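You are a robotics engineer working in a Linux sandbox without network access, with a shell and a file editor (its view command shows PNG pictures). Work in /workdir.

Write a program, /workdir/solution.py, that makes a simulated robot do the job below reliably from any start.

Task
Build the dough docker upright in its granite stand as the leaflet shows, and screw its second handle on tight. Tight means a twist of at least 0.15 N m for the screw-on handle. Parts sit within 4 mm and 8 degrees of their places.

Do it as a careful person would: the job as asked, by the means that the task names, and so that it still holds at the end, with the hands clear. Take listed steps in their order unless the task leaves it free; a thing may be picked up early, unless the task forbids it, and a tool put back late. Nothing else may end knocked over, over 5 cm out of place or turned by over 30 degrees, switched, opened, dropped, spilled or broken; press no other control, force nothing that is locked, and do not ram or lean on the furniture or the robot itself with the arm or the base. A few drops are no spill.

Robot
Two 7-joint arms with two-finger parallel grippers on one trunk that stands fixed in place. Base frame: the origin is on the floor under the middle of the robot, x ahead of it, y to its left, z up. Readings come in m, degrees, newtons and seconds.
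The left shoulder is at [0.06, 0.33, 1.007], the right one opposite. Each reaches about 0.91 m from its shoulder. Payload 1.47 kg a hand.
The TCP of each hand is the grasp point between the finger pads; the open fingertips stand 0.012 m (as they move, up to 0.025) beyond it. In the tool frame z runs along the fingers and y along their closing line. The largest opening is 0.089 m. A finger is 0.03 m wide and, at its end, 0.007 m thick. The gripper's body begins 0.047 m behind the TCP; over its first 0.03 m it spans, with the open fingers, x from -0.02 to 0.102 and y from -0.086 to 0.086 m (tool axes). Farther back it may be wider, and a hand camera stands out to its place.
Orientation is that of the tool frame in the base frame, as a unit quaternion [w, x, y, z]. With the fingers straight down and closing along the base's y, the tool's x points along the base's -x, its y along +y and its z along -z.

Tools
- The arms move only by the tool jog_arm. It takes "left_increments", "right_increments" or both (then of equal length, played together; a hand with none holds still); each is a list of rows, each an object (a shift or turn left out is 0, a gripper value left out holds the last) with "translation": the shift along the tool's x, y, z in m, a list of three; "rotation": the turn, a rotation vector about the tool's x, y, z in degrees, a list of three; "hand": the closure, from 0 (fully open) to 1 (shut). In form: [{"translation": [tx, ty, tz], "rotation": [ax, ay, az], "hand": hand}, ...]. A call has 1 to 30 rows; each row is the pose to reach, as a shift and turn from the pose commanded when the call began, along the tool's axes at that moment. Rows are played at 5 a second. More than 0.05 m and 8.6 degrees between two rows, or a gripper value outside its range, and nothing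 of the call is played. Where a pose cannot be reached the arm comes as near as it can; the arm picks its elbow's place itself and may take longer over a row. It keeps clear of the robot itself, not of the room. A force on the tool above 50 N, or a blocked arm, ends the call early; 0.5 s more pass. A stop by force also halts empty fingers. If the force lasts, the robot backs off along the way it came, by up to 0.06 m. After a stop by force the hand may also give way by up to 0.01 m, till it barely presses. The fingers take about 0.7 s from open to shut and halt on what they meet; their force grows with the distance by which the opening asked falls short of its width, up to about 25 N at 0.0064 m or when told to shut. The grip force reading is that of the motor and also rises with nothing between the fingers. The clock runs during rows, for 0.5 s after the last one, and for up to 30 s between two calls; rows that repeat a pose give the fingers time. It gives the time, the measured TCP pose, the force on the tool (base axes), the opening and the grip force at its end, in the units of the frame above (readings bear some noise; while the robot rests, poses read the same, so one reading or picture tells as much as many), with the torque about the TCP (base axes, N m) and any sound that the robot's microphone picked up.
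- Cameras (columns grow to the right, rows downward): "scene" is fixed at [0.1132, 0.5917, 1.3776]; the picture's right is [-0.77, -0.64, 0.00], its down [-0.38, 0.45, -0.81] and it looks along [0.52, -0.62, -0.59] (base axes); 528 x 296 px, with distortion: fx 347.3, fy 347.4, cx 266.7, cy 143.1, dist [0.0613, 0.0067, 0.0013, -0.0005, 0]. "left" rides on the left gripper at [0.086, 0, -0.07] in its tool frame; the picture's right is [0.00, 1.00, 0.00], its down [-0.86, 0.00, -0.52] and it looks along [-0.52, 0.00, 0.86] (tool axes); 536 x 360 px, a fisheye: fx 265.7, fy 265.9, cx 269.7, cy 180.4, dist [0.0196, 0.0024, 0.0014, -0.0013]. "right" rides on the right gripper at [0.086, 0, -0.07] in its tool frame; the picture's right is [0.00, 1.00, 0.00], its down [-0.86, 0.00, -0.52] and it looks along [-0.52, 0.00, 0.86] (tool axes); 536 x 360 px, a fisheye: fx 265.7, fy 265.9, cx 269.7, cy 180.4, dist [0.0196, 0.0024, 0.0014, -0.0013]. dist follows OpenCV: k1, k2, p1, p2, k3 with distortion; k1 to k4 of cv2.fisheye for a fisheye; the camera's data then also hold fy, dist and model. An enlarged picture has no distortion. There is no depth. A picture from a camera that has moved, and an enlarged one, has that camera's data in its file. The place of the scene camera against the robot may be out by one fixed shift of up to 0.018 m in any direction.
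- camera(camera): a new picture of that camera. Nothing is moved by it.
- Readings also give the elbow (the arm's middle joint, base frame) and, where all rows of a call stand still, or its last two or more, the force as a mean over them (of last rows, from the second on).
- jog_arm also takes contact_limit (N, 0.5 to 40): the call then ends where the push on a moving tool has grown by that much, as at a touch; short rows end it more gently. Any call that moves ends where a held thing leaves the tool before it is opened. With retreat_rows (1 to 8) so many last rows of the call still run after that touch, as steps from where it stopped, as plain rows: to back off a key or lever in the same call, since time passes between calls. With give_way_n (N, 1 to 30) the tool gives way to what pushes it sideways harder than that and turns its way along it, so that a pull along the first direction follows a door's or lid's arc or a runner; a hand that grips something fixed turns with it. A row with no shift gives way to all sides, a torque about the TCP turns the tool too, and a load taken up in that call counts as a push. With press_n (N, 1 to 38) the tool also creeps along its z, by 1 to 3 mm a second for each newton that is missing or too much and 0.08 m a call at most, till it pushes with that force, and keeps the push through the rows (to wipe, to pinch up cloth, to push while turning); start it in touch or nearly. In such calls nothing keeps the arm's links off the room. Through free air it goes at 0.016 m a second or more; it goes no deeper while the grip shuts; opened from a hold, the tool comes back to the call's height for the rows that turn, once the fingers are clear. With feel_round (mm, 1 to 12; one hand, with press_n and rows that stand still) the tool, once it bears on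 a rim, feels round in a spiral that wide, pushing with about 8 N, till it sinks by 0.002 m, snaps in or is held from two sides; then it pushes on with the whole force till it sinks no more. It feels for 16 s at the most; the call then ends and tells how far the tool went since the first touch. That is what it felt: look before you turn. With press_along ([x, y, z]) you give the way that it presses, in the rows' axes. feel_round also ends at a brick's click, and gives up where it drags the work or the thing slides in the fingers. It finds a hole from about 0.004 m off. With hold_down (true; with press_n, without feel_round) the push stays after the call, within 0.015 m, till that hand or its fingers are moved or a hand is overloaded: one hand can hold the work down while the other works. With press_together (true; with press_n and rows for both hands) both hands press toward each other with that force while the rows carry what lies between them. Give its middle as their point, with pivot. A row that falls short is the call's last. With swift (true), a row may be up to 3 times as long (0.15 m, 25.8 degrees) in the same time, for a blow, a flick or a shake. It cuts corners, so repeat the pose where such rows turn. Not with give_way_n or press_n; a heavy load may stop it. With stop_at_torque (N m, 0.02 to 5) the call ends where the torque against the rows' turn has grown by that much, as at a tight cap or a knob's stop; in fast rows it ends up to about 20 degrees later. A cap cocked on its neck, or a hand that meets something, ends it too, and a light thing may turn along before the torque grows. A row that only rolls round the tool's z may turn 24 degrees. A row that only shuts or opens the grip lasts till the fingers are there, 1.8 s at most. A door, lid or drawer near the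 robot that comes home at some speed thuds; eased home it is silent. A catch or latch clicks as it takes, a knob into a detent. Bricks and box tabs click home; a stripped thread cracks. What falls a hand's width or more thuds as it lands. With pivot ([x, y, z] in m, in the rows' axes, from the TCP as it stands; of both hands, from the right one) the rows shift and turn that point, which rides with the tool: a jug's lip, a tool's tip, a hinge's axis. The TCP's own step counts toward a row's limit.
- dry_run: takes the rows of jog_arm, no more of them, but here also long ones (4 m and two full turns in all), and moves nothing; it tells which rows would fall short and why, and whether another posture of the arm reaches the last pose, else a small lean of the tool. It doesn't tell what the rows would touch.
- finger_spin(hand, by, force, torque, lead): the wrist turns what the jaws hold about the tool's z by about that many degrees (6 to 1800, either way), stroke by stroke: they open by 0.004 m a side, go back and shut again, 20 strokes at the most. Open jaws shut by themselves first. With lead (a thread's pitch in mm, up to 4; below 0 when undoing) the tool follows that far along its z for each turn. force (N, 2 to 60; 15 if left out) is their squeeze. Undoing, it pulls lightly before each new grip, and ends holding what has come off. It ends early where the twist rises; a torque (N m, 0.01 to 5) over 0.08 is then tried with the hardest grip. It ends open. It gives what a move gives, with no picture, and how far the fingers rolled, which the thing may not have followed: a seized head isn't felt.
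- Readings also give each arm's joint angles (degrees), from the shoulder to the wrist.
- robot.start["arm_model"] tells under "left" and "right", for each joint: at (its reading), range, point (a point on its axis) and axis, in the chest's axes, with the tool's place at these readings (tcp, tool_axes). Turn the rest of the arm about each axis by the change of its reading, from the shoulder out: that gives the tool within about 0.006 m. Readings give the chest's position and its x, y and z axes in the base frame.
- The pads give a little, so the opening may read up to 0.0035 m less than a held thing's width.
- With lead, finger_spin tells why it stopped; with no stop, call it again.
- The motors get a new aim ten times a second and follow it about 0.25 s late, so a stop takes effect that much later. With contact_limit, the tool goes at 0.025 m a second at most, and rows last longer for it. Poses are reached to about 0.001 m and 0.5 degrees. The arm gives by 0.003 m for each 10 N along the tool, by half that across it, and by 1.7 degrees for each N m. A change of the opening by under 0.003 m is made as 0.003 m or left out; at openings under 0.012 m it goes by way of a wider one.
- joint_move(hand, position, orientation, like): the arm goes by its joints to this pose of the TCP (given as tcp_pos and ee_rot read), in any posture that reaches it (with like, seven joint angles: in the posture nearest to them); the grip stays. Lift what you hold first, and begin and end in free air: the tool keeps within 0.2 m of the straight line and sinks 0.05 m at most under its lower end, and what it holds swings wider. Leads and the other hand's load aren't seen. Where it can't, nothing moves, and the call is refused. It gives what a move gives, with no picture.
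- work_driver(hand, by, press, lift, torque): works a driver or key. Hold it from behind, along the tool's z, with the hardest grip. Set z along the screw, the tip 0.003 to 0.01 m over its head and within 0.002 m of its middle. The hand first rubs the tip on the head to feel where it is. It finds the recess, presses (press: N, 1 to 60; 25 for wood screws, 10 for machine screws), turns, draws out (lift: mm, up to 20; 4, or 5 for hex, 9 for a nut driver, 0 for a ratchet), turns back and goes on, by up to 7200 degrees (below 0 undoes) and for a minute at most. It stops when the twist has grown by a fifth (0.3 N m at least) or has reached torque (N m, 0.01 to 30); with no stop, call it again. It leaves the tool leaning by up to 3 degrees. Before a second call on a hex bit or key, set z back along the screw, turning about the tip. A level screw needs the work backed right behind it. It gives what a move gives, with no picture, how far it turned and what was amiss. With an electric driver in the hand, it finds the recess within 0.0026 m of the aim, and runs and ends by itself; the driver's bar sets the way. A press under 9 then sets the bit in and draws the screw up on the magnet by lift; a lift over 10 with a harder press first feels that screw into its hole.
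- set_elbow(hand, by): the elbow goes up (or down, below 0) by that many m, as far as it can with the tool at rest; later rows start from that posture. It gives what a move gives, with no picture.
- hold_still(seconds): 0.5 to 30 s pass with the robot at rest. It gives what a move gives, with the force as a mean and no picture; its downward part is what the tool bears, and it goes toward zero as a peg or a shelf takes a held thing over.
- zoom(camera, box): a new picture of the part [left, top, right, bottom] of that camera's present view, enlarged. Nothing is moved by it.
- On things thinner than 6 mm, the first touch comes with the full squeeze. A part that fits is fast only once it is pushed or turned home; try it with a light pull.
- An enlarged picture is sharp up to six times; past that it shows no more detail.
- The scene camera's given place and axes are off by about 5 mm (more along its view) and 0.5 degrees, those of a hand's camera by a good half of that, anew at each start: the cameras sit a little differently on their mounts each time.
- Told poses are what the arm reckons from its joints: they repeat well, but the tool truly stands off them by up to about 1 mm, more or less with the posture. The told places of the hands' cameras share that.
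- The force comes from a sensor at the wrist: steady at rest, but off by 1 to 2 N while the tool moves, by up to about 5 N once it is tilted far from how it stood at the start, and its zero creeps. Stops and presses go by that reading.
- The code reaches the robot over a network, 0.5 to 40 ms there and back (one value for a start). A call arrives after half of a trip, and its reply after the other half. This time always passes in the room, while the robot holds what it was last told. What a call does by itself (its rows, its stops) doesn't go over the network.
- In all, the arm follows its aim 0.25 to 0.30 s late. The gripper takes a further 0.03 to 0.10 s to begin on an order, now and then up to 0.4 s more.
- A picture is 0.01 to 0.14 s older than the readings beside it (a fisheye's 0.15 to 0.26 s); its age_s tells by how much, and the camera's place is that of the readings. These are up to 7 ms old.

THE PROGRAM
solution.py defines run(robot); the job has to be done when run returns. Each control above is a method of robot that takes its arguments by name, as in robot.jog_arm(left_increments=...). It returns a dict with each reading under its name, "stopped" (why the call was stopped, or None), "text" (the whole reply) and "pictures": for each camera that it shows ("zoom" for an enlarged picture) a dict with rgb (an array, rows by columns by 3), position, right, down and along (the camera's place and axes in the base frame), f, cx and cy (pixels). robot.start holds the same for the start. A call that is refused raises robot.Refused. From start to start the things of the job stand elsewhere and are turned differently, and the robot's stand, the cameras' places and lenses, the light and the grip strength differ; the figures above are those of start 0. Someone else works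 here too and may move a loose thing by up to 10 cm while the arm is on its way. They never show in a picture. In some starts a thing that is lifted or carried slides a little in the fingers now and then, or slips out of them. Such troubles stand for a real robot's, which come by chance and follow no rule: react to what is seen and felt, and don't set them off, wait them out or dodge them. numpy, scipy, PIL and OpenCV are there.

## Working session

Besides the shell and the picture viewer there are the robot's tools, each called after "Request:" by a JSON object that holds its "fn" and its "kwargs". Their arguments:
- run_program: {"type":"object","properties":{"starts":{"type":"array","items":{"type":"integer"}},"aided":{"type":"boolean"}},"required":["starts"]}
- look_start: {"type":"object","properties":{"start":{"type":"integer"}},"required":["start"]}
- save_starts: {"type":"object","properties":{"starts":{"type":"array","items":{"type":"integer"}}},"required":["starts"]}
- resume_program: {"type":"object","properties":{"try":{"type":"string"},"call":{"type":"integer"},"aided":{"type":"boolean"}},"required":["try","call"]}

Start 0 reads:
time: 0.0
left_tcp_pos: [0.3808, 0.0909, 1.0768]
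left_ee_rot: [0.0, 0.0, 1.0, 0.0]
left_wrist_force: [0.0, 0.0, 0.0]
left_torque: [0.0, 0.0, 0.0]
left_grip_width: 0.0888
left_grip_force: 0.1
left_joint angles: [49.8, -15.6, -11.2, 114.7, -3.1, 80.6, -140.5]
left_elbow: [0.0489, 0.3591, 1.3029]
right_tcp_pos: [0.4063, -0.2215, 1.0987]
right_ee_rot: [0.001, 0.0, 1.0, 0.0]
right_wrist_force: [0.0, 0.0, 0.0]
right_torque: [0.0, 0.0, 0.0]
right_grip_width: 0.0888
right_grip_force: 0.1
right_joint angles: [78.7, -34.7, -43.4, 115.9, -23.1, 90.7, -139.5]
right_elbow: [0.069, -0.4701, 1.27]
chest position: [0.0003, -0.0002, 1.0069]
chest axes: [[1.0, 0.0004, 0.0], [-0.0004, 1.0, 0.0], [0.0, 0.0, 1.0]]
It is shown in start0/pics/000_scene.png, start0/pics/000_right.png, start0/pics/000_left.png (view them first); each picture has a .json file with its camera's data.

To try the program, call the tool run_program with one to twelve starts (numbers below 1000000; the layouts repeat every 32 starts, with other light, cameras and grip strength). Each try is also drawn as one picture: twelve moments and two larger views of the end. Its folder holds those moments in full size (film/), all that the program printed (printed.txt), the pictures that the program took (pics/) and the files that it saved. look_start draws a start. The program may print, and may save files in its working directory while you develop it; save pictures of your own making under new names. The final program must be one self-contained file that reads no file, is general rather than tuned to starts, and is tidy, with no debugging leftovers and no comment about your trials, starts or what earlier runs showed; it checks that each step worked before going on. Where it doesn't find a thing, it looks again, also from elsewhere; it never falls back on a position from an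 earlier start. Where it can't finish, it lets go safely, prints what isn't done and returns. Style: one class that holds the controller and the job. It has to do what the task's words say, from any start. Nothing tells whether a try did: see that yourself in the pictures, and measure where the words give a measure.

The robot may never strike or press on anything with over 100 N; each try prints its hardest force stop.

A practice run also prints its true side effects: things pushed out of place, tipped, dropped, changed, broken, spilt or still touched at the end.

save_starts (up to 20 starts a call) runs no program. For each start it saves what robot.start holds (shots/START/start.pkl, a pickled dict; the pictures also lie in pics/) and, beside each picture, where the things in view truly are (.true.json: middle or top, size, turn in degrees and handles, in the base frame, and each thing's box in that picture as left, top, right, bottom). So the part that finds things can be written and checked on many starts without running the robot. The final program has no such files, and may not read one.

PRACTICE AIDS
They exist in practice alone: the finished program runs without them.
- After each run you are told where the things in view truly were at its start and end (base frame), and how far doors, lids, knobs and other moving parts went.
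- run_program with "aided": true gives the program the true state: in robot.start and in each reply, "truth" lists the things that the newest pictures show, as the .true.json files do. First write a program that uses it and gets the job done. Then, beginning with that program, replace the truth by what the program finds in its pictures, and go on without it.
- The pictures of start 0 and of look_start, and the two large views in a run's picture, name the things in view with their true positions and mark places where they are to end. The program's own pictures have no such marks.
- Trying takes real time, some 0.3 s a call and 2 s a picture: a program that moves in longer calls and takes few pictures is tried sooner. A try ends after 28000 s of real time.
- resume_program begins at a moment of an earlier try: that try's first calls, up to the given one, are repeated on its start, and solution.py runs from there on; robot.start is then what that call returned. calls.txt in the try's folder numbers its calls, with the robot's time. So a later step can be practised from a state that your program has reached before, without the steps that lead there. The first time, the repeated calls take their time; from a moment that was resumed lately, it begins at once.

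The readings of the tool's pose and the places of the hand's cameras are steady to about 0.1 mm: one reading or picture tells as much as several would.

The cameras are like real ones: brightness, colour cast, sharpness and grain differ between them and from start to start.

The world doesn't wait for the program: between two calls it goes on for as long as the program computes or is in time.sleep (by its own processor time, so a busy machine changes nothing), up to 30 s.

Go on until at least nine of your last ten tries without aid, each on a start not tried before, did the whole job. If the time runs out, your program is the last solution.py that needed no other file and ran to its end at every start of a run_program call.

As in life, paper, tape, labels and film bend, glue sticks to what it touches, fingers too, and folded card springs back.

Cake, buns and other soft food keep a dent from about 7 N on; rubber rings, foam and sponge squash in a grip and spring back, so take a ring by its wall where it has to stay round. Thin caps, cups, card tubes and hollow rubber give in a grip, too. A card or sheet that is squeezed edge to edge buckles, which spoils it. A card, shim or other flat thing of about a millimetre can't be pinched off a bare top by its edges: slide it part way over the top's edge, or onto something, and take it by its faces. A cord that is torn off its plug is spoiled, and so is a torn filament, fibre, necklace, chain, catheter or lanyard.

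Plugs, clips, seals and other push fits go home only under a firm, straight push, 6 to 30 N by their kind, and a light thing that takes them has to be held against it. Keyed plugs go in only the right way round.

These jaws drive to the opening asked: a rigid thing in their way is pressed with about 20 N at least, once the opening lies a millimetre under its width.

```bash
cd /workdir; ls -laR . | head -50; for f in start0/pics/*.json; do echo $f; cat $f; echo; done; nproc; free -g; python3 -c "import cv2, scipy, numpy; print(cv2.__version__, scipy.__version__, numpy.__version__)"
```

```text
.:
total 16
drwxr-xr-x  4 agent agent 4096 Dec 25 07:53 .
drwxr-xr-x 22 root  root  4096 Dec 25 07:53 ..
drwxr-xr-x  2 agent agent 4096 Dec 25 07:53 pics
drwxr-xr-x  3 agent agent 4096 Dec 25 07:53 start0

./pics:
total 8
drwxr-xr-x 2 agent agent 4096 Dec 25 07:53 .
drwxr-xr-x 4 agent agent 4096 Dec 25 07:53 ..

./start0:
total 12
drwxr-xr-x 3 agent agent 4096 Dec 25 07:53 .
drwxr-xr-x 4 agent agent 4096 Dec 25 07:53 ..
drwxr-xr-x 2 agent agent 4096 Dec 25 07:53 pics

./start0/pics:
total 872
drwxr-xr-x 2 agent agent   4096 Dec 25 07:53 .
drwxr-xr-x 3 agent agent   4096 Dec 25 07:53 ..
-rw-r--r-- 1 agent agent    270 Jan  1  1970 000_left.json
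-rw-r--r-- 1 agent agent 273251 Jan  1  1970 000_left.png
-rw-r--r-- 1 agent agent    272 Jan  1  1970 000_right.json
-rw-r--r-- 1 agent agent 324157 Jan  1  1970 000_right.png
-rw-r--r-- 1 agent agent    275 Jan  1  1970 000_scene.json
-rw-r--r-- 1 agent agent 269360 Jan  1  1970 000_scene.png
start0/pics/000_left.json
{"position": [0.2954, 0.0908, 1.1455], "right": [-0.001, 1.0, -0.0004], "down": [0.8555, 0.001, 0.5179], "along": [0.5179, 0.0001, -0.8555], "f": 265.7, "cx": 269.7, "cy": 180.4, "fy": 265.9, "dist": [0.0196, 0.0024, 0.0014, -0.0013], "model": "fisheye", "age_s": 0.172}
start0/pics/000_right.json
{"position": [0.3198, -0.221, 1.169], "right": [-0.0011, 1.0, -0.0013], "down": [0.8551, 0.0015, 0.5184], "along": [0.5184, -0.0006, -0.8551], "f": 265.7, "cx": 269.7, "cy": 180.4, "fy": 265.9, "dist": [0.0196, 0.0024, 0.0014, -0.0013], "model": "fisheye", "age_s": 0.207}
start0/pics/000_scene.json
{"position": [0.1132, 0.5917, 1.3776], "right": [-0.766, -0.6428, 0.0], "down": [-0.379, 0.4516, -0.8078], "along": [0.5192, -0.6188, -0.5895], "f": 347.3, "cx": 266.7, "cy": 143.1, "fy": 347.4, "dist": [0.0613, 0.0067, 0.0013, -0.0005, 0], "model": "radial", "age_s": 0.035}
2
               total        used        free      shared  buff/cache   available
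Mem:               3           0           3           0           0           3
Swap:              0           0           0
4.12.0 1.16.1 2.3.5
```

View /workdir/start0/pics/000_scene.png

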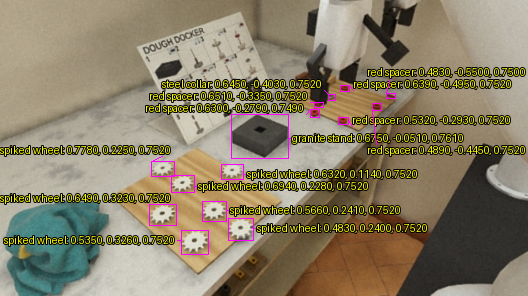

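View /workdir/start0/pics/000_right.png

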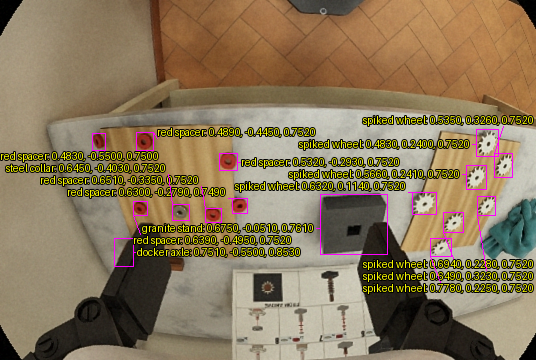

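View /workdir/start0/pics/000_left.png

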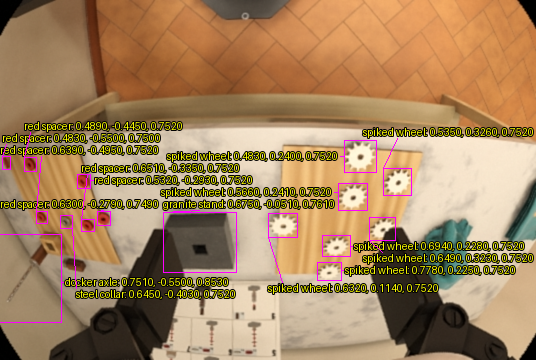

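Request:
{"fn": "save_starts", "kwargs": {"starts": [0,1,2,3,4,5,6,7,8,9,10,11,12,13,14,15]}}

```text
shots/0: start.pkl, pics/000_scene.true.json, pics/000_right.true.json, pics/000_left.true.json
shots/1: start.pkl, pics/000_scene.true.json, pics/000_right.true.json, pics/000_left.true.json
shots/2: start.pkl, pics/000_scene.true.json, pics/000_right.true.json, pics/000_left.true.json
shots/3: start.pkl, pics/000_scene.true.json, pics/000_right.true.json, pics/000_left.true.json
shots/4: start.pkl, pics/000_scene.true.json, pics/000_right.true.json, pics/000_left.true.json
shots/5: start.pkl, pics/000_scene.true.json, pics/000_right.true.json, pics/000_left.true.json
shots/6: start.pkl, pics/000_scene.true.json, pics/000_right.true.json, pics/000_left.true.json
shots/7: start.pkl, pics/000_scene.true.json, pics/000_right.true.json, pics/000_left.true.json
shots/8: start.pkl, pics/000_scene.true.json, pics/000_right.true.json, pics/000_left.true.json
shots/9: start.pkl, pics/000_scene.true.json, pics/000_right.true.json, pics/000_left.true.json
shots/10: start.pkl, pics/000_scene.true.json, pics/000_right.true.json, pics/000_left.true.json
shots/11: start.pkl, pics/000_scene.true.json, pics/000_right.true.json, pics/000_left.true.json
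shots/12: start.pkl, pics/000_scene.true.json, pics/000_right.true.json, pics/000_left.true.json
shots/13: start.pkl, pics/000_scene.true.json, pics/000_right.true.json, pics/000_left.true.json
shots/14: start.pkl, pics/000_scene.true.json, pics/000_right.true.json, pics/000_left.true.json
shots/15: start.pkl, pics/000_scene.true.json, pics/000_right.true.json, pics/000_left.true.json
```

Request:
{"fn": "look_start", "kwargs": {"start": 1}}

```text
time: 0.0
left_tcp_pos: [0.4449, 0.1277, 0.9966]
left_ee_rot: [0.0, -0.001, 1.0, 0.0]
left_wrist_force: [0.0, 0.0, 0.0]
left_torque: [0.0, 0.0, 0.0]
left_grip_width: 0.0888
left_grip_force: 0.0
left_joint angles: [45.7, -8.0, -17.0, 120.4, -2.5, 67.3, -150.1]
left_elbow: [0.077, 0.3342, 1.3039]
right_tcp_pos: [0.4271, -0.1781, 1.0459]
right_ee_rot: [0.001, 0.0, 1.0, 0.0]
right_wrist_force: [0.0, 0.0, 0.0]
right_torque: [0.0, 0.0, 0.0]
right_grip_width: 0.0888
right_grip_force: 0.0
right_joint angles: [83.7, -27.4, -49.8, 119.5, -20.9, 79.6, -138.7]
right_elbow: [0.0891, -0.4379, 1.283]
chest position: [0.0002, -0.0001, 1.0069]
chest axes: [[1.0, 0.0004, 0.0], [-0.0004, 1.0, 0.0], [0.0, 0.0, 1.0]]
pictures: runs/002_start1/pics/000_scene.png, runs/002_start1/pics/000_right.png, runs/002_start1/pics/000_left.png
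```

```bash
cd /workdir; ls shots/0 shots/0/pics; for f in shots/0/pics/*.true.json; do echo $f; cat $f; echo; done; python3 -c "
import pickle
s=pickle.load(open('shots/0/start.pkl','rb'))
for k,v in s.items():
    if k!='pictures': print(k, repr(v))
for k,v in s['pictures'].items(): print(k, {a:(b if a!='rgb' else b.shape) for a,b in v.items()})
"
```

```text
shots/0:
pics
start.pkl

shots/0/pics:
000_left.json
000_left.png
000_left.true.json
000_right.json
000_right.png
000_right.true.json
000_scene.json
000_scene.png
000_scene.true.json
shots/0/pics/000_left.true.json
{"time_s": 0.0, "things": [{"name": "granite stand", "centre": [0.675, -0.051, 0.761], "size": [0.12, 0.12, 0.042], "yaw": -86.0, "tilt": 0, "foot_top_z": [0.74, 0.782], "box": [163, 212, 236, 272]}, {"name": "docker axle", "centre": [0.751, -0.55, 0.853], "size": [0.032, 0.032, 0.211], "yaw": -85.0, "tilt": 0, "foot_top_z": [0.748, 0.958], "box": [-5, 234, 61, 322]}, {"name": "spiked wheel", "centre": [0.483, 0.24, 0.752], "size": [0.056, 0.056, 0.009], "yaw": -150.0, "tilt": 0, "foot_top_z": [0.748, 0.757], "box": [344, 140, 376, 172]}, {"name": "red spacer", "centre": [0.532, -0.293, 0.752], "size": [0.03, 0.03, 0.009], "yaw": -134.0, "tilt": 0, "foot_top_z": [0.748, 0.757], "box": [77, 174, 90, 188]}, {"name": "spiked wheel", "centre": [0.566, 0.241, 0.752], "size": [0.056, 0.056, 0.009], "yaw": -178.0, "tilt": 0, "foot_top_z": [0.748, 0.757], "box": [338, 183, 367, 210]}, {"name": "red spacer", "centre": [0.63, -0.279, 0.749], "size": [0.03, 0.03, 0.009], "yaw": 176.0, "tilt": 20, "foot_top_z": [0.74, 0.759], "box": [97, 211, 110, 225]}, {"name": "spiked wheel", "centre": [0.535, 0.326, 0.752], "size": [0.056, 0.056, 0.009], "yaw": -92.0, "tilt": 0, "foot_top_z": [0.748, 0.757], "box": [383, 168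, 411, 195]}, {"name": "red spacer", "centre": [0.651, -0.335, 0.752], "size": [0.03, 0.03, 0.009], "yaw": 122.0, "tilt": 0, "foot_top_z": [0.748, 0.757], "box": [81, 219, 94, 231]}, {"name": "spiked wheel", "centre": [0.632, 0.114, 0.752], "size": [0.056, 0.056, 0.009], "yaw": -18.0, "tilt": 0, "foot_top_z": [0.748, 0.757], "box": [268, 213, 297, 237]}, {"name": "red spacer", "centre": [0.639, -0.495, 0.752], "size": [0.03, 0.03, 0.009], "yaw": -32.0, "tilt": 0, "foot_top_z": [0.748, 0.757], "box": [36, 211, 47, 223]}, {"name": "spiked wheel", "centre": [0.694, 0.228, 0.752], "size": [0.056, 0.056, 0.009], "yaw": 126.0, "tilt": 0, "foot_top_z": [0.748, 0.757], "box": [322, 235, 350, 256]}, {"name": "red spacer", "centre": [0.483, -0.55, 0.75], "size": [0.03, 0.03, 0.009], "yaw": -75.0, "tilt": 25, "foot_top_z": [0.738, 0.762], "box": [2, 156, 10, 169]}, {"name": "spiked wheel", "centre": [0.649, 0.323, 0.752], "size": [0.056, 0.056, 0.009], "yaw": -95.0, "tilt": 0, "foot_top_z": [0.748, 0.757], "box": [369, 217, 395, 240]}, {"name": "red spacer", "centre": [0.489, -0.445, 0.752], "size": [0.03, 0.03, 0.009], "yaw": -21.0, "tilt": 0, "foot_top_z": [0.748, 0.757], "box": [24, 157, 36, 171]}, {"name": "spiked wheel", "centre": [0.778, 0.225, 0.752], "size": [0.056, 0.056, 0.009], "yaw": 170.0, "tilt": 0, "foot_top_z": [0.748, 0.757], "box": [317, 262, 341, 280]}, {"name": "steel collar", "centre": [0.645, -0.403, 0.752], "size": [0.032, 0.032, 0.009], "yaw": 79.0, "tilt": 0, "foot_top_z": [0.748, 0.757], "box": [60, 215, 72, 228]}]}
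shots/0/pics/000_right.true.json
{"time_s": 0.0, "things": [{"name": "granite stand", "centre": [0.675, -0.051, 0.761], "size": [0.12, 0.12, 0.042], "yaw": -86.0, "tilt": 0, "foot_top_z": [0.74, 0.782], "box": [320, 194, 387, 254]}, {"name": "docker axle", "centre": [0.751, -0.55, 0.853], "size": [0.032, 0.032, 0.211], "yaw": -85.0, "tilt": 0, "foot_top_z": [0.748, 0.958], "box": [114, 238, 133, 266]}, {"name": "spiked wheel", "centre": [0.483, 0.24, 0.752], "size": [0.056, 0.056, 0.009], "yaw": -150.0, "tilt": 0, "foot_top_z": [0.748, 0.757], "box": [476, 129, 498, 156]}, {"name": "red spacer", "centre": [0.532, -0.293, 0.752], "size": [0.03, 0.03, 0.009], "yaw": -134.0, "tilt": 0, "foot_top_z": [0.748, 0.757], "box": [219, 153, 237, 170]}, {"name": "spiked wheel", "centre": [0.566, 0.241, 0.752], "size": [0.056, 0.056, 0.009], "yaw": -178.0, "tilt": 0, "foot_top_z": [0.748, 0.757], "box": [466, 165, 486, 189]}, {"name": "red spacer", "centre": [0.63, -0.279, 0.749], "size": [0.03, 0.03, 0.009], "yaw": 176.0, "tilt": 20, "foot_top_z": [0.74, 0.759], "box": [232, 198, 247, 213]}, {"name": "spiked wheel", "centre": [0.535, 0.326, 0.752], "size": [0.056, 0.056, 0.009], "yaw": -92.0, "tilt": 0, "foot_top_z": [0.748, 0.757], "box": [494, 153, 512, 177]}, {"name": "red spacer", "centre": [0.651, -0.335, 0.752], "size": [0.03, 0.03, 0.009], "yaw": 122.0, "tilt": 0, "foot_top_z": [0.748, 0.757], "box": [205, 208, 221, 222]}, {"name": "spiked wheel", "centre": [0.632, 0.114, 0.752], "size": [0.056, 0.056, 0.009], "yaw": -18.0, "tilt": 0, "foot_top_z": [0.748, 0.757], "box": [412, 192, 436, 214]}, {"name": "red spacer", "centre": [0.639, -0.495, 0.752], "size": [0.03, 0.03, 0.009], "yaw": -32.0, "tilt": 0, "foot_top_z": [0.748, 0.757], "box": [133, 201, 147, 215]}, {"name": "spiked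 wheel", "centre": [0.694, 0.228, 0.752], "size": [0.056, 0.056, 0.009], "yaw": 126.0, "tilt": 0, "foot_top_z": [0.748, 0.757], "box": [443, 212, 463, 232]}, {"name": "red spacer", "centre": [0.483, -0.55, 0.75], "size": [0.03, 0.03, 0.009], "yaw": -75.0, "tilt": 25, "foot_top_z": [0.738, 0.762], "box": [92, 133, 105, 150]}, {"name": "spiked wheel", "centre": [0.649, 0.323, 0.752], "size": [0.056, 0.056, 0.009], "yaw": -95.0, "tilt": 0, "foot_top_z": [0.748, 0.757], "box": [477, 196, 495, 215]}, {"name": "red spacer", "centre": [0.489, -0.445, 0.752], "size": [0.03, 0.03, 0.009], "yaw": -21.0, "tilt": 0, "foot_top_z": [0.748, 0.757], "box": [136, 132, 153, 150]}, {"name": "spiked wheel", "centre": [0.778, 0.225, 0.752], "size": [0.056, 0.056, 0.009], "yaw": 170.0, "tilt": 0, "foot_top_z": [0.748, 0.757], "box": [430, 238, 451, 256]}, {"name": "steel collar", "centre": [0.645, -0.403, 0.752], "size": [0.032, 0.032, 0.009], "yaw": 79.0, "tilt": 0, "foot_top_z": [0.748, 0.757], "box": [172, 204, 189, 220]}]}
shots/0/pics/000_scene.true.json
{"time_s": 0.0, "things": [{"name": "granite stand", "centre": [0.675, -0.051, 0.761], "size": [0.12, 0.12, 0.042], "yaw": -86.0, "tilt": 0, "foot_top_z": [0.74, 0.782], "box": [231, 114, 288, 158]}, {"name": "docker axle", "centre": [0.751, -0.55, 0.853], "size": [0.032, 0.032, 0.211], "yaw": -85.0, "tilt": 0, "foot_top_z": [0.748, 0.958]}, {"name": "spiked wheel", "centre": [0.483, 0.24, 0.752], "size": [0.056, 0.056, 0.009], "yaw": -150.0, "tilt": 0, "foot_top_z": [0.748, 0.757], "box": [228, 218, 253, 240]}, {"name": "red spacer", "centre": [0.532, -0.293, 0.752], "size": [0.03, 0.03, 0.009], "yaw": -134.0, "tilt": 0, "foot_top_z": [0.748, 0.757], "box": [338, 117, 348, 124]}, {"name": "spiked wheel", "centre": [0.566, 0.241, 0.752],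 "size": [0.056, 0.056, 0.009], "yaw": -178.0, "tilt": 0, "foot_top_z": [0.748, 0.757], "box": [202, 201, 226, 221]}, {"name": "red spacer", "centre": [0.63, -0.279, 0.749], "size": [0.03, 0.03, 0.009], "yaw": 176.0, "tilt": 20, "foot_top_z": [0.74, 0.759], "box": [310, 109, 319, 117]}, {"name": "spiked wheel", "centre": [0.535, 0.326, 0.752], "size": [0.056, 0.056, 0.009], "yaw": -92.0, "tilt": 0, "foot_top_z": [0.748, 0.757], "box": [181, 230, 208, 254]}, {"name": "red spacer", "centre": [0.651, -0.335, 0.752], "size": [0.03, 0.03, 0.009], "yaw": 122.0, "tilt": 0, "foot_top_z": [0.748, 0.757], "box": [314, 102, 323, 107]}, {"name": "spiked wheel", "centre": [0.632, 0.114, 0.752], "size": [0.056, 0.056, 0.009], "yaw": -18.0, "tilt": 0, "foot_top_z": [0.748, 0.757], "box": [221, 164, 243, 179]}, {"name": "red spacer", "centre": [0.639, -0.495, 0.752], "size": [0.03, 0.03, 0.009], "yaw": -32.0, "tilt": 0, "foot_top_z": [0.748, 0.757], "box": [340, 85, 349, 91]}, {"name": "spiked wheel", "centre": [0.694, 0.228, 0.752], "size": [0.056, 0.056, 0.009], "yaw": 126.0, "tilt": 0, "foot_top_z": [0.748, 0.757], "box": [171, 175, 194, 192]}, {"name": "red spacer", "centre": [0.483, -0.55, 0.75], "size": [0.03, 0.03, 0.009], "yaw": -75.0, "tilt": 25, "foot_top_z": [0.738, 0.762], "box": [386, 93, 395, 98]}, {"name": "spiked wheel", "centre": [0.649, 0.323, 0.752], "size": [0.056, 0.056, 0.009], "yaw": -95.0, "tilt": 0, "foot_top_z": [0.748, 0.757], "box": [149, 204, 176, 225]}, {"name": "red spacer", "centre": [0.489, -0.445, 0.752], "size": [0.03, 0.03, 0.009], "yaw": -21.0, "tilt": 0, "foot_top_z": [0.748, 0.757], "box": [372, 103, 381, 110]}, {"name": "spiked wheel", "centre": [0.778, 0.225, 0.752], "size": [0.056, 0.056, 0.009], "yaw": 170.0, "tilt": 0, "foot_top_z": [0.748, 0.757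], "box": [151, 161, 174, 176]}, {"name": "steel collar", "centre": [0.645, -0.403, 0.752], "size": [0.032, 0.032, 0.009], "yaw": 79.0, "tilt": 0, "foot_top_z": [0.748, 0.757], "box": [328, 94, 335, 100]}]}
stopped None
text 'time: 0.0\nleft_tcp_pos: [0.3808, 0.0909, 1.0768]\nleft_ee_rot: [0.0, 0.0, 1.0, 0.0]\nleft_wrist_force: [0.0, 0.0, 0.0]\nleft_torque: [0.0, 0.0, 0.0]\nleft_grip_width: 0.0888\nleft_grip_force: 0.1\nleft_joint angles: [49.8, -15.6, -11.2, 114.7, -3.1, 80.6, -140.5]\nleft_elbow: [0.0489, 0.3591, 1.3029]\nright_tcp_pos: [0.4063, -0.2215, 1.0987]\nright_ee_rot: [0.001, 0.0, 1.0, 0.0]\nright_wrist_force: [0.0, 0.0, 0.0]\nright_torque: [0.0, 0.0, 0.0]\nright_grip_width: 0.0888\nright_grip_force: 0.1\nright_joint angles: [78.7, -34.7, -43.4, 115.9, -23.1, 90.7, -139.5]\nright_elbow: [0.069, -0.4701, 1.27]\nchest position: [0.0003, -0.0002, 1.0069]\nchest axes: [[1.0, 0.0004, 0.0], [-0.0004, 1.0, 0.0], [0.0, 0.0, 1.0]]'
time 0.0
left_tcp_pos [0.3808, 0.0909, 1.0768]
left_ee_rot [0.0, 0.0, 1.0, 0.0]
left_wrist_force [0.0, 0.0, 0.0]
left_torque [0.0, 0.0, 0.0]
left_grip_width 0.0888
left_grip_force 0.1
left_joint angles [49.8, -15.6, -11.2, 114.7, -3.1, 80.6, -140.5]
left_elbow [0.0489, 0.3591, 1.3029]
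right_tcp_pos [0.4063, -0.2215, 1.0987]
right_ee_rot [0.001, 0.0, 1.0, 0.0]
right_wrist_force [0.0, 0.0, 0.0]
right_torque [0.0, 0.0, 0.0]
right_grip_width 0.0888
right_grip_force 0.1
right_joint angles [78.7, -34.7, -43.4, 115.9, -23.1, 90.7, -139.5]
right_elbow [0.069, -0.4701, 1.27]
chest position [0.0003, -0.0002, 1.0069]
chest axes [[1.0, 0.0004, 0.0], [-0.0004, 1.0, 0.0], [0.0, 0.0, 1.0]]
arm_model {'left': {'at': [49.77, -15.55, -11.19, 114.67, -3.05, 80.61, -140.5], 'range': [[-175.0, 175.0], [-116.0, 118.0], [-175.0, 175.0], [-3.0, 181.0], [-175.0, 175.0], [-95.0, 178.0], [-175.0, 175.0]], 'point': [[0.06, 0.33, 0.0], [0.06, 0.33, 0.0], [0.0093, 0.39, 0.2823], [0.0491, 0.3587, 0.2961], [0.3223, 0.139, 0.3166], [0.3223, 0.139, 0.3166], [0.381, 0.0907, 0.2196]], 'axis': [[0.0, 0.0, -1.0], [0.7635, 0.6458, 0.0], [0.1732, -0.2047, -0.9634], [0.6282, 0.7763, -0.052], [-0.7616, 0.6272, 0.1631], [0.6358, 0.7719, 0.0005], [-0.0003, -0.0004, 1.0]], 'slides': [False, False, False, False, False, False, False], 'tcp': [0.381, 0.0908, 0.0698], 'tool_axes': [[-1.0, -0.0005, -0.0003], [-0.0005, 1.0, 0.0004], [0.0003, 0.0004, -1.0]]}, 'right': {'at': [78.67, -34.68, -43.38, 115.89, -23.06, 90.71, -139.51], 'range': [[-175.0, 175.0], [-116.0, 118.0], [-175.0, 175.0], [-3.0, 181.0], [-175.0, 175.0], [-95.0, 178.0], [-175.0, 175.0]], 'point': [[0.06, -0.33, 0.0], [0.06, -0.33, 0.0], [0.0273, -0.4935, 0.2409], [0.0688, -0.4698, 0.2626], [0.3481, -0.271, 0.3384], [0.3481, -0.271, 0.3384], [0.406, -0.2216, 0.2415]], 'axis': [[0.0, 0.0, 1.0], [-0.9805, 0.1964, 0.0], [-0.1118, -0.558, 0.8223], [-0.6017, 0.6965, 0.3908], [0.7603, 0.6495, 0.0129], [-0.6496, 0.7603, -0.0009], [0.001, -0.0003, -1.0]], 'slides': [False, False, False, False, False, False, False], 'tcp': [0.4062, -0.2217, 0.0917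], 'tool_axes': [[-1.0, -0.0003, -0.001], [-0.0003, 1.0, -0.0003], [0.001, -0.0003, -1.0]]}}
scene {'position': array([0.1132, 0.5917, 1.3776]), 'right': array([-0.766 , -0.6428,  0.    ]), 'down': array([-0.379 ,  0.4516, -0.8078]), 'along': array([ 0.5192, -0.6188, -0.5895]), 'f': 347.3, 'cx': 266.7, 'cy': 143.1, 'fy': 347.4, 'dist': array([ 0.0613,  0.0067,  0.0013, -0.0005,  0.    ]), 'model': 'radial', 'age_s': 0.035, 'rgb': (296, 528, 3)}
right {'position': array([ 0.3198, -0.221 ,  1.169 ]), 'right': array([-0.0011,  1.    , -0.0013]), 'down': array([0.8551, 0.0015, 0.5184]), 'along': array([ 5.184e-01, -6.000e-04, -8.551e-01]), 'f': 265.7, 'cx': 269.7, 'cy': 180.4, 'fy': 265.9, 'dist': array([ 0.0196,  0.0024,  0.0014, -0.0013]), 'model': 'fisheye', 'age_s': 0.207, 'rgb': (360, 536, 3)}
left {'position': array([0.2954, 0.0908, 1.1455]), 'right': array([-1.e-03,  1.e+00, -4.e-04]), 'down': array([0.8555, 0.001 , 0.5179]), 'along': array([ 5.179e-01,  1.000e-04, -8.555e-01]), 'f': 265.7, 'cx': 269.7, 'cy': 180.4, 'fy': 265.9, 'dist': array([ 0.0196,  0.0024,  0.0014, -0.0013]), 'model': 'fisheye', 'age_s': 0.172, 'rgb': (360, 536, 3)}
```

View /workdir/runs/002_start1/pics/000_scene.png

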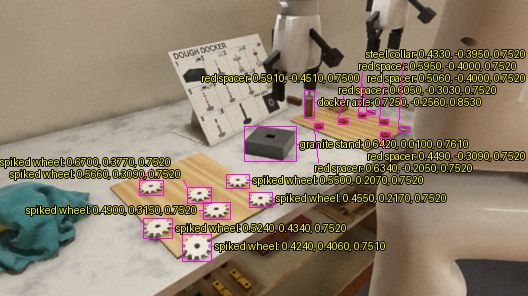

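```bash
cd /workdir; mkdir -p tools out; cat > tools/lst.py <<'E'
import json,sys,glob
for s in sys.argv[1:]:
    seen={}
    for f in glob.glob(f'shots/{s}/pics/*.true.json'):
        for t in json.load(open(f))['things']:
            seen[(t['name'],tuple(t['centre']))]=t
    print('start',s)
    names={}
    for k,t in sorted(seen.items()):
        names.setdefault(t['name'],[]).append(t)
    for n,ts in names.items():
        print('  ',n,len(ts),ts[0]['size'],' '.join(f"({t['centre'][0]:.3f},{t['centre'][1]:.3f},{t['centre'][2]:.3f} y{t['yaw']:.0f}"+(f" T{t['tilt']}" if t['tilt'] else '')+")" for t in ts), [k for k in ts[0] if k not in('name','centre','size','yaw','tilt','foot_top_z','box')])
E
python3 tools/lst.py $(seq 0 15)
python3 -c "
import pickle,cv2,numpy as np
for s in (0,1,2):
  st=pickle.load(open(f'shots/{s}/start.pkl','rb'))
  for k,v in st['pictures'].items():
    cv2.imwrite(f'out/s{s}_{k}.png',cv2.resize(v['rgb'][...,::-1],None,fx=2.5,fy=2.5,interpolation=cv2.INTER_CUBIC))
"
```

```text
start 0
   docker axle 1 [0.032, 0.032, 0.211] (0.751,-0.550,0.853 y-85) []
   granite stand 1 [0.12, 0.12, 0.042] (0.675,-0.051,0.761 y-86) []
   red spacer 6 [0.03, 0.03, 0.009] (0.483,-0.550,0.750 y-75 T25) (0.489,-0.445,0.752 y-21) (0.532,-0.293,0.752 y-134) (0.630,-0.279,0.749 y176 T20) (0.639,-0.495,0.752 y-32) (0.651,-0.335,0.752 y122) []
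   spiked wheel 7 [0.056, 0.056, 0.009] (0.483,0.240,0.752 y-150) (0.535,0.326,0.752 y-92) (0.566,0.241,0.752 y-178) (0.632,0.114,0.752 y-18) (0.649,0.323,0.752 y-95) (0.694,0.228,0.752 y126) (0.778,0.225,0.752 y170) []
   steel collar 1 [0.032, 0.032, 0.009] (0.645,-0.403,0.752 y79) []
start 1
   docker axle 1 [0.032, 0.032, 0.211] (0.725,-0.256,0.853 y148) []
   granite stand 1 [0.12, 0.12, 0.042] (0.642,0.010,0.761 y27) []
   red spacer 6 [0.03, 0.03, 0.009] (0.449,-0.309,0.752 y28) (0.506,-0.400,0.752 y-63) (0.591,-0.451,0.750 y97 T24) (0.595,-0.400,0.752 y44) (0.605,-0.303,0.752 y-101) (0.634,-0.205,0.752 y-120) []
   spiked wheel 7 [0.056, 0.056, 0.009] (0.424,0.406,0.751 y-20 T19) (0.455,0.217,0.752 y129) (0.490,0.315,0.752 y-90) (0.524,0.434,0.752 y49) (0.550,0.207,0.752 y-57) (0.566,0.309,0.752 y167) (0.670,0.377,0.752 y-32) []
   steel collar 1 [0.032, 0.032, 0.009] (0.433,-0.395,0.752 y-134) []
start 2
   docker axle 1 [0.032, 0.032, 0.211] (0.776,-0.398,0.845 y-115) []
   granite stand 1 [0.12, 0.12, 0.042] (0.596,-0.088,0.761 y72) []
   red spacer 6 [0.03, 0.03, 0.009] (0.423,-0.466,0.750 y-82 T22) (0.471,-0.383,0.752 y171) (0.522,-0.466,0.752 y45) (0.544,-0.368,0.752 y-178) (0.552,-0.247,0.752 y-51) (0.637,-0.352,0.752 y-36) []
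   spiked wheel 7 [0.056, 0.056, 0.009] (0.440,0.187,0.752 y-57) (0.444,0.294,0.752 y-30) (0.451,0.394,0.752 y138) (0.545,0.185,0.752 y-179) (0.546,0.267,0.752 y21) (0.556,0.401,0.752 y11 T21) (0.719,0.222,0.752 y-130) []
   steel collar 1 [0.032, 0.032, 0.009] (0.470,-0.239,0.752 y4) []
start 3
   docker axle 1 [0.032, 0.032, 0.211] (0.893,-0.352,0.845 y176) []
   granite stand 1 [0.12, 0.12, 0.042] (0.705,-0.113,0.761 y-120) []
   red spacer 6 [0.03, 0.03, 0.009] (0.538,-0.403,0.752 y33) (0.552,-0.465,0.752 y117) (0.634,-0.468,0.752 y-169) (0.641,-0.371,0.752 y83) (0.678,-0.541,0.752 y-117) (0.689,-0.279,0.750 y-70 T25) []
   spiked wheel 7 [0.056, 0.056, 0.009] (0.525,0.153,0.751 y-76 T19) (0.525,0.333,0.751 y-50 T19) (0.621,0.307,0.752 y-131) (0.702,0.097,0.752 y-79) (0.733,0.198,0.752 y13) (0.747,0.312,0.752 y3) (0.828,0.170,0.752 y-165) []
   steel collar 1 [0.032, 0.032, 0.009] (0.545,-0.550,0.751 y-173 T25) []
start 4
   docker axle 1 [0.032, 0.032, 0.211] (0.771,-0.251,0.845 y-42) []
   granite stand 1 [0.12, 0.12, 0.042] (0.562,0.048,0.761 y54) []
   red spacer 6 [0.03, 0.03, 0.009] (0.437,-0.265,0.752 y135) (0.453,-0.178,0.752 y-11) (0.488,-0.295,0.752 y82) (0.492,-0.401,0.750 y82 T23) (0.614,-0.394,0.752 y174) (0.637,-0.230,0.752 y3) []
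   spiked wheel 7 [0.056, 0.056, 0.009] (0.452,0.489,0.752 y87) (0.477,0.353,0.752 y-2) (0.527,0.470,0.752 y-173) (0.557,0.397,0.752 y-4) (0.565,0.272,0.752 y-5) (0.640,0.361,0.752 y117) (0.697,0.227,0.750 y45 T17) []
   steel collar 1 [0.032, 0.032, 0.009] (0.599,-0.345,0.752 y10) []
start 5
   docker axle 1 [0.032, 0.032, 0.211] (0.710,-0.196,0.853 y98) []
   granite stand 1 [0.12, 0.12, 0.042] (0.628,0.057,0.761 y-56) []
   red spacer 6 [0.03, 0.03, 0.009] (0.497,-0.344,0.752 y-93) (0.502,-0.389,0.752 y93) (0.520,-0.134,0.750 y125 T24) (0.601,-0.208,0.752 y-28) (0.638,-0.399,0.752 y-54) (0.676,-0.297,0.752 y-72) []
   spiked wheel 7 [0.056, 0.056, 0.009] (0.495,0.362,0.752 y-112) (0.513,0.236,0.751 y92 T18) (0.572,0.483,0.752 y-26) (0.608,0.392,0.752 y63) (0.631,0.255,0.752 y-110) (0.692,0.479,0.752 y142) (0.733,0.342,0.752 y-144) []
   steel collar 1 [0.032, 0.032, 0.009] (0.655,-0.226,0.752 y78) []
start 6
   docker axle 1 [0.032, 0.032, 0.211] (0.656,-0.522,0.821 y-85 T46) []
   granite stand 1 [0.12, 0.12, 0.042] (0.587,0.050,0.761 y127) []
   red spacer 6 [0.03, 0.03, 0.009] (0.476,-0.243,0.752 y4) (0.508,-0.355,0.752 y-50) (0.523,-0.182,0.750 y58 T25) (0.550,-0.291,0.752 y-137) (0.573,-0.438,0.752 y-36) (0.601,-0.297,0.752 y173) []
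   spiked wheel 7 [0.056, 0.056, 0.009] (0.387,0.189,0.752 y176) (0.418,0.433,0.752 y-58) (0.423,0.276,0.752 y31) (0.527,0.210,0.752 y-137) (0.540,0.315,0.752 y-90) (0.561,0.385,0.752 y2) (0.656,0.325,0.752 y180) []
   steel collar 1 [0.032, 0.032, 0.009] (0.371,-0.319,0.750 y-141 T21) []
start 7
   docker axle 1 [0.032, 0.032, 0.211] (0.644,-0.143,0.853 y-45) []
   granite stand 1 [0.12, 0.12, 0.042] (0.532,0.076,0.761 y90) []
   red spacer 6 [0.03, 0.03, 0.009] (0.376,-0.189,0.752 y87) (0.382,-0.271,0.752 y143) (0.438,-0.341,0.752 y-180) (0.518,-0.186,0.752 y-16) (0.577,-0.251,0.752 y-4) (0.584,-0.163,0.752 y-34) []
   spiked wheel 7 [0.056, 0.056, 0.009] (0.376,0.478,0.751 y104 T20) (0.386,0.246,0.752 y-177) (0.403,0.356,0.752 y-122) (0.521,0.230,0.751 y-44 T19) (0.523,0.481,0.752 y4) (0.544,0.332,0.752 y-134) (0.641,0.318,0.752 y151) []
   steel collar 1 [0.032, 0.032, 0.009] (0.494,-0.402,0.744 y151) []
start 8
   docker axle 1 [0.032, 0.032, 0.211] (0.776,-0.213,0.853 y67) []
   granite stand 1 [0.12, 0.12, 0.042] (0.644,0.013,0.761 y106) []
   red spacer 6 [0.03, 0.03, 0.009] (0.472,-0.255,0.750 y-146 T21) (0.505,-0.437,0.752 y163) (0.528,-0.370,0.752 y-140) (0.595,-0.412,0.752 y144) (0.618,-0.312,0.752 y67) (0.695,-0.406,0.752 y74) []
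   spiked wheel 7 [0.056, 0.056, 0.009] (0.471,0.210,0.750 y-67 T16) (0.508,0.330,0.752 y-4) (0.604,0.411,0.752 y-120) (0.617,0.229,0.752 y-168) (0.640,0.315,0.752 y-90) (0.702,0.417,0.752 y11) (0.742,0.316,0.752 y81) []
   steel collar 1 [0.032, 0.032, 0.009] (0.559,-0.266,0.752 y-99) []
start 9
   docker axle 1 [0.032, 0.032, 0.211] (0.801,-0.009,0.758 y-85 T87) []
   granite stand 1 [0.12, 0.12, 0.042] (0.688,0.095,0.761 y144) []
   red spacer 6 [0.03, 0.03, 0.009] (0.523,-0.207,0.750 y57 T22) (0.584,-0.215,0.752 y56) (0.586,-0.292,0.752 y160) (0.649,-0.323,0.752 y-113) (0.727,-0.255,0.752 y43) (0.736,-0.313,0.752 y-27) []
   spiked wheel 7 [0.056, 0.056, 0.009] (0.528,0.354,0.752 y92) (0.550,0.462,0.752 y129) (0.596,0.249,0.752 y-180) (0.673,0.351,0.752 y-93) (0.706,0.470,0.752 y177) (0.708,0.275,0.752 y-97) (0.786,0.445,0.752 y-141) []
   steel collar 1 [0.032, 0.032, 0.009] (0.688,-0.400,0.751 y-100 T24) []
start 10
   docker axle 1 [0.032, 0.032, 0.211] (0.687,-0.521,0.820 y90 T46) []
   granite stand 1 [0.12, 0.12, 0.042] (0.607,-0.047,0.761 y30) []
   red spacer 6 [0.03, 0.03, 0.009] (0.437,-0.399,0.752 y119) (0.509,-0.403,0.752 y-173) (0.552,-0.182,0.751 y132 T31) (0.587,-0.453,0.750 y160 T21) (0.624,-0.349,0.752 y-132) (0.636,-0.245,0.752 y-12) []
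   spiked wheel 7 [0.056, 0.056, 0.009] (0.432,0.332,0.752 y60) (0.485,0.244,0.752 y-91) (0.556,0.417,0.752 y125) (0.600,0.327,0.752 y-110) (0.609,0.240,0.752 y-149) (0.651,0.417,0.752 y-82) (0.698,0.329,0.752 y64) []
   steel collar 1 [0.032, 0.032, 0.009] (0.433,-0.335,0.752 y-169) []
start 11
   docker axle 1 [0.032, 0.032, 0.211] (0.751,-0.313,0.853 y77) []
   granite stand 1 [0.12, 0.12, 0.042] (0.725,0.032,0.761 y93) []
   red spacer 6 [0.03, 0.03, 0.009] (0.486,-0.217,0.752 y80) (0.487,-0.447,0.752 y48 T32) (0.516,-0.361,0.752 y111) (0.595,-0.233,0.752 y-169) (0.650,-0.239,0.752 y-108) (0.686,-0.180,0.751 y5 T27) []
   spiked wheel 7 [0.056, 0.056, 0.009] (0.493,0.242,0.752 y89) (0.527,0.331,0.752 y-90) (0.552,0.417,0.752 y57) (0.639,0.444,0.752 y93) (0.651,0.193,0.750 y153 T17) (0.682,0.329,0.752 y-91) (0.766,0.389,0.752 y-24) []
   steel collar 1 [0.032, 0.032, 0.009] (0.678,-0.303,0.752 y-17) []
start 12
   docker axle 1 [0.032, 0.032, 0.211] (0.797,-0.358,0.845 y-112) []
   granite stand 1 [0.12, 0.12, 0.042] (0.552,-0.066,0.761 y167) []
   red spacer 6 [0.03, 0.03, 0.009] (0.428,-0.249,0.752 y-101) (0.482,-0.332,0.752 y9) (0.501,-0.477,0.752 y-169) (0.543,-0.229,0.750 y-112 T22) (0.552,-0.467,0.752 y100) (0.571,-0.303,0.752 y158) []
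   spiked wheel 7 [0.056, 0.056, 0.009] (0.428,0.279,0.752 y7 T21) (0.445,0.366,0.752 y-99) (0.500,0.140,0.752 y-104) (0.590,0.153,0.752 y-143) (0.590,0.265,0.752 y-90) (0.590,0.353,0.752 y-90) (0.702,0.364,0.752 y156) []
   steel collar 1 [0.032, 0.032, 0.009] (0.598,-0.411,0.752 y-56) []
start 13
   docker axle 1 [0.032, 0.032, 0.211] (0.799,-0.307,0.845 y119) []
   granite stand 1 [0.12, 0.12, 0.042] (0.641,-0.038,0.761 y93) []
   red spacer 6 [0.03, 0.03, 0.009] (0.422,-0.179,0.744 y127) (0.476,-0.246,0.752 y18) (0.558,-0.204,0.751 y-168 T30) (0.615,-0.198,0.750 y66 T21) (0.622,-0.301,0.752 y177) (0.643,-0.350,0.752 y75) []
   spiked wheel 7 [0.056, 0.056, 0.009] (0.424,0.190,0.751 y-90 T18) (0.428,0.333,0.752 y1 T21) (0.439,0.416,0.752 y1) (0.544,0.200,0.752 y-52) (0.561,0.358,0.752 y179) (0.622,0.443,0.752 y83) (0.715,0.372,0.752 y34) []
   steel collar 1 [0.032, 0.032, 0.009] (0.453,-0.418,0.752 y-98) []
start 14
   docker axle 1 [0.032, 0.032, 0.211] (0.793,-0.575,0.853 y81) []
   granite stand 1 [0.12, 0.12, 0.042] (0.644,-0.179,0.761 y-125) []
   red spacer 6 [0.03, 0.03, 0.009] (0.478,-0.543,0.752 y-25 T33) (0.539,-0.403,0.752 y-154) (0.545,-0.325,0.749 y40 T20) (0.574,-0.475,0.752 y-66) (0.643,-0.452,0.752 y-128) (0.680,-0.598,0.751 y-7 T30) []
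   spiked wheel 7 [0.056, 0.056, 0.009] (0.480,0.249,0.752 y68) (0.530,0.057,0.752 y-88) (0.544,0.146,0.752 y-142) (0.631,0.043,0.752 y-31) (0.650,0.236,0.752 y-154) (0.681,0.139,0.752 y137) (0.781,0.170,0.752 y142) []
   steel collar 1 [0.032, 0.032, 0.009] (0.562,-0.593,0.752 y137) []
start 15
   docker axle 1 [0.032, 0.032, 0.211] (0.820,-0.310,0.845 y-102) []
   granite stand 1 [0.12, 0.12, 0.042] (0.729,0.024,0.761 y-1) []
   red spacer 6 [0.03, 0.03, 0.009] (0.473,-0.255,0.750 y-107 T23) (0.486,-0.202,0.752 y-1) (0.529,-0.428,0.752 y-73) (0.582,-0.326,0.752 y-76) (0.691,-0.349,0.752 y119) (0.694,-0.264,0.752 y151) []
   spiked wheel 7 [0.056, 0.056, 0.009] (0.490,0.309,0.752 y-14) (0.527,0.203,0.752 y90) (0.567,0.397,0.752 y-86) (0.644,0.177,0.750 y-119 T17) (0.688,0.420,0.752 y-21) (0.703,0.309,0.752 y-5) (0.727,0.197,0.752 y9) []
   steel collar 1 [0.032, 0.032, 0.009] (0.627,-0.394,0.752 y-120) []
```

View /workdir/out/s0_scene.png

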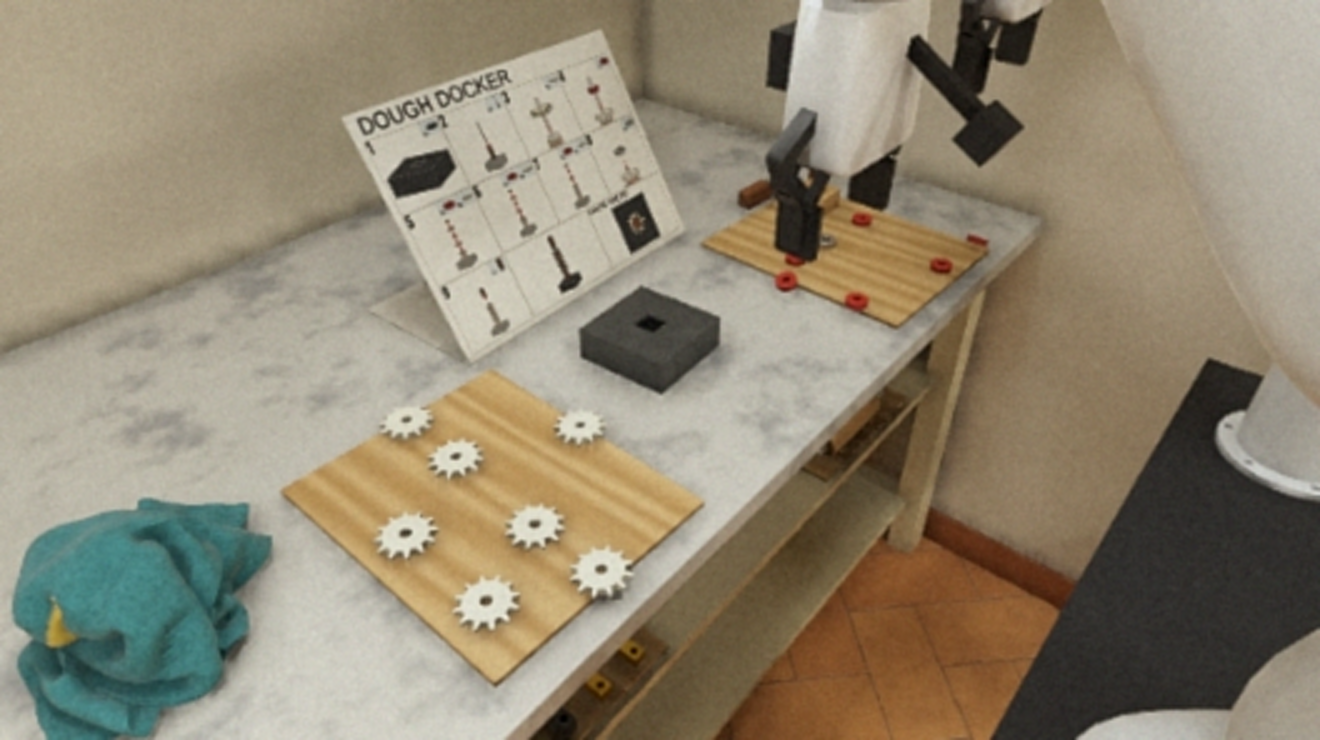

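View /workdir/out/s1_right.png

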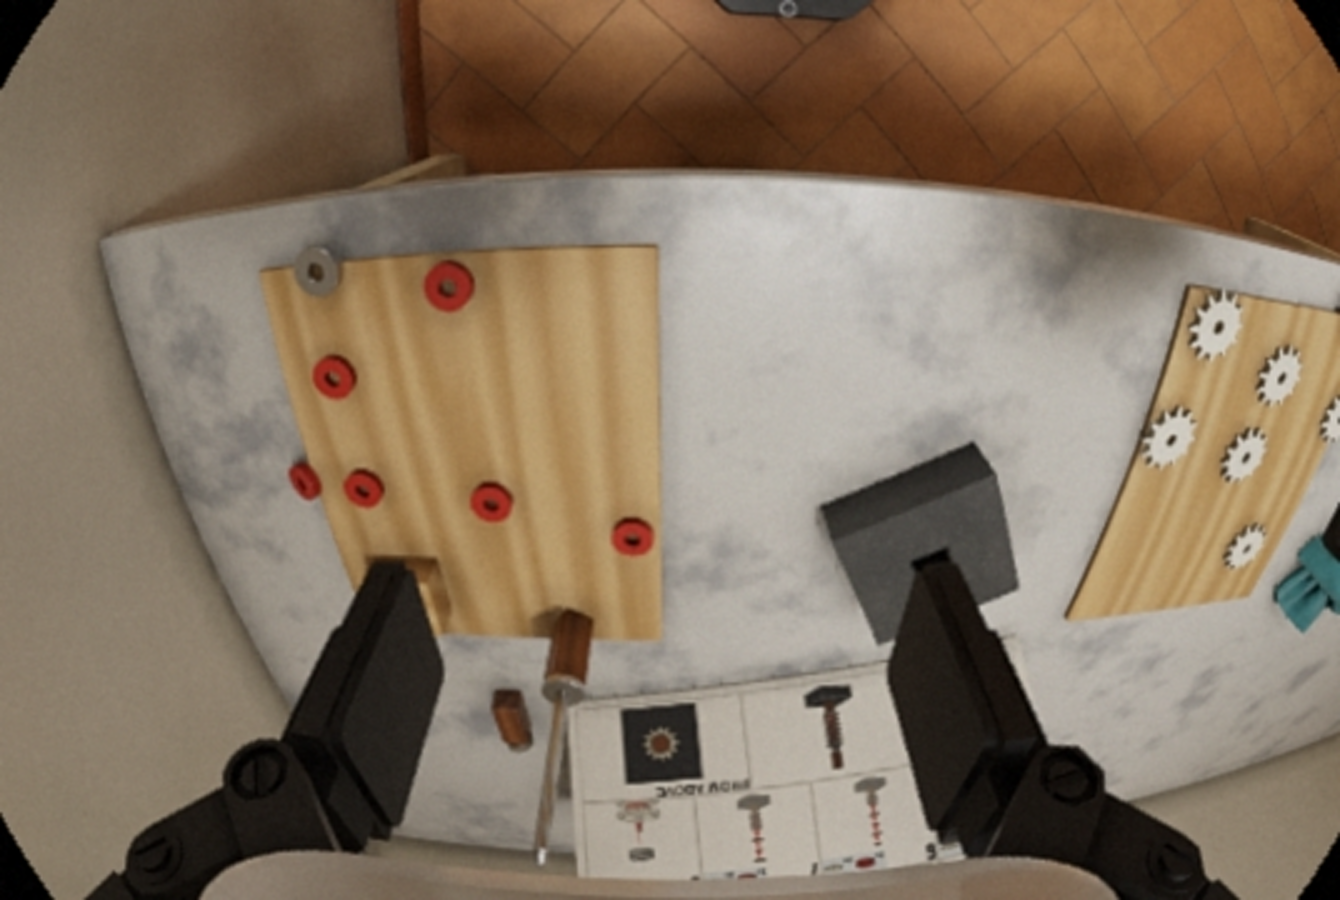

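```bash
cd /workdir; cat > solution.py <<'E'
import numpy as np
def run(robot):
    print([m for m in dir(robot) if not m.startswith('_')])
    print(robot.start.get('truth'))
    r=robot.zoom(camera='scene',box=[130,5,280,150]); print(r['text']); print({k:(v if k!='rgb' else v.shape) for k,v in r['pictures']['zoom'].items()})
    robot.zoom(camera='scene',box=[135,25,215,85])
    robot.zoom(camera='scene',box=[190,10,270,70])
    robot.zoom(camera='scene',box=[155,65,235,125])
    robot.zoom(camera='scene',box=[200,45,280,105])
    robot.zoom(camera='scene',box=[165,85,245,145])
    r=robot.camera(camera='right'); print(r)
E
```

```text
(no output)
```

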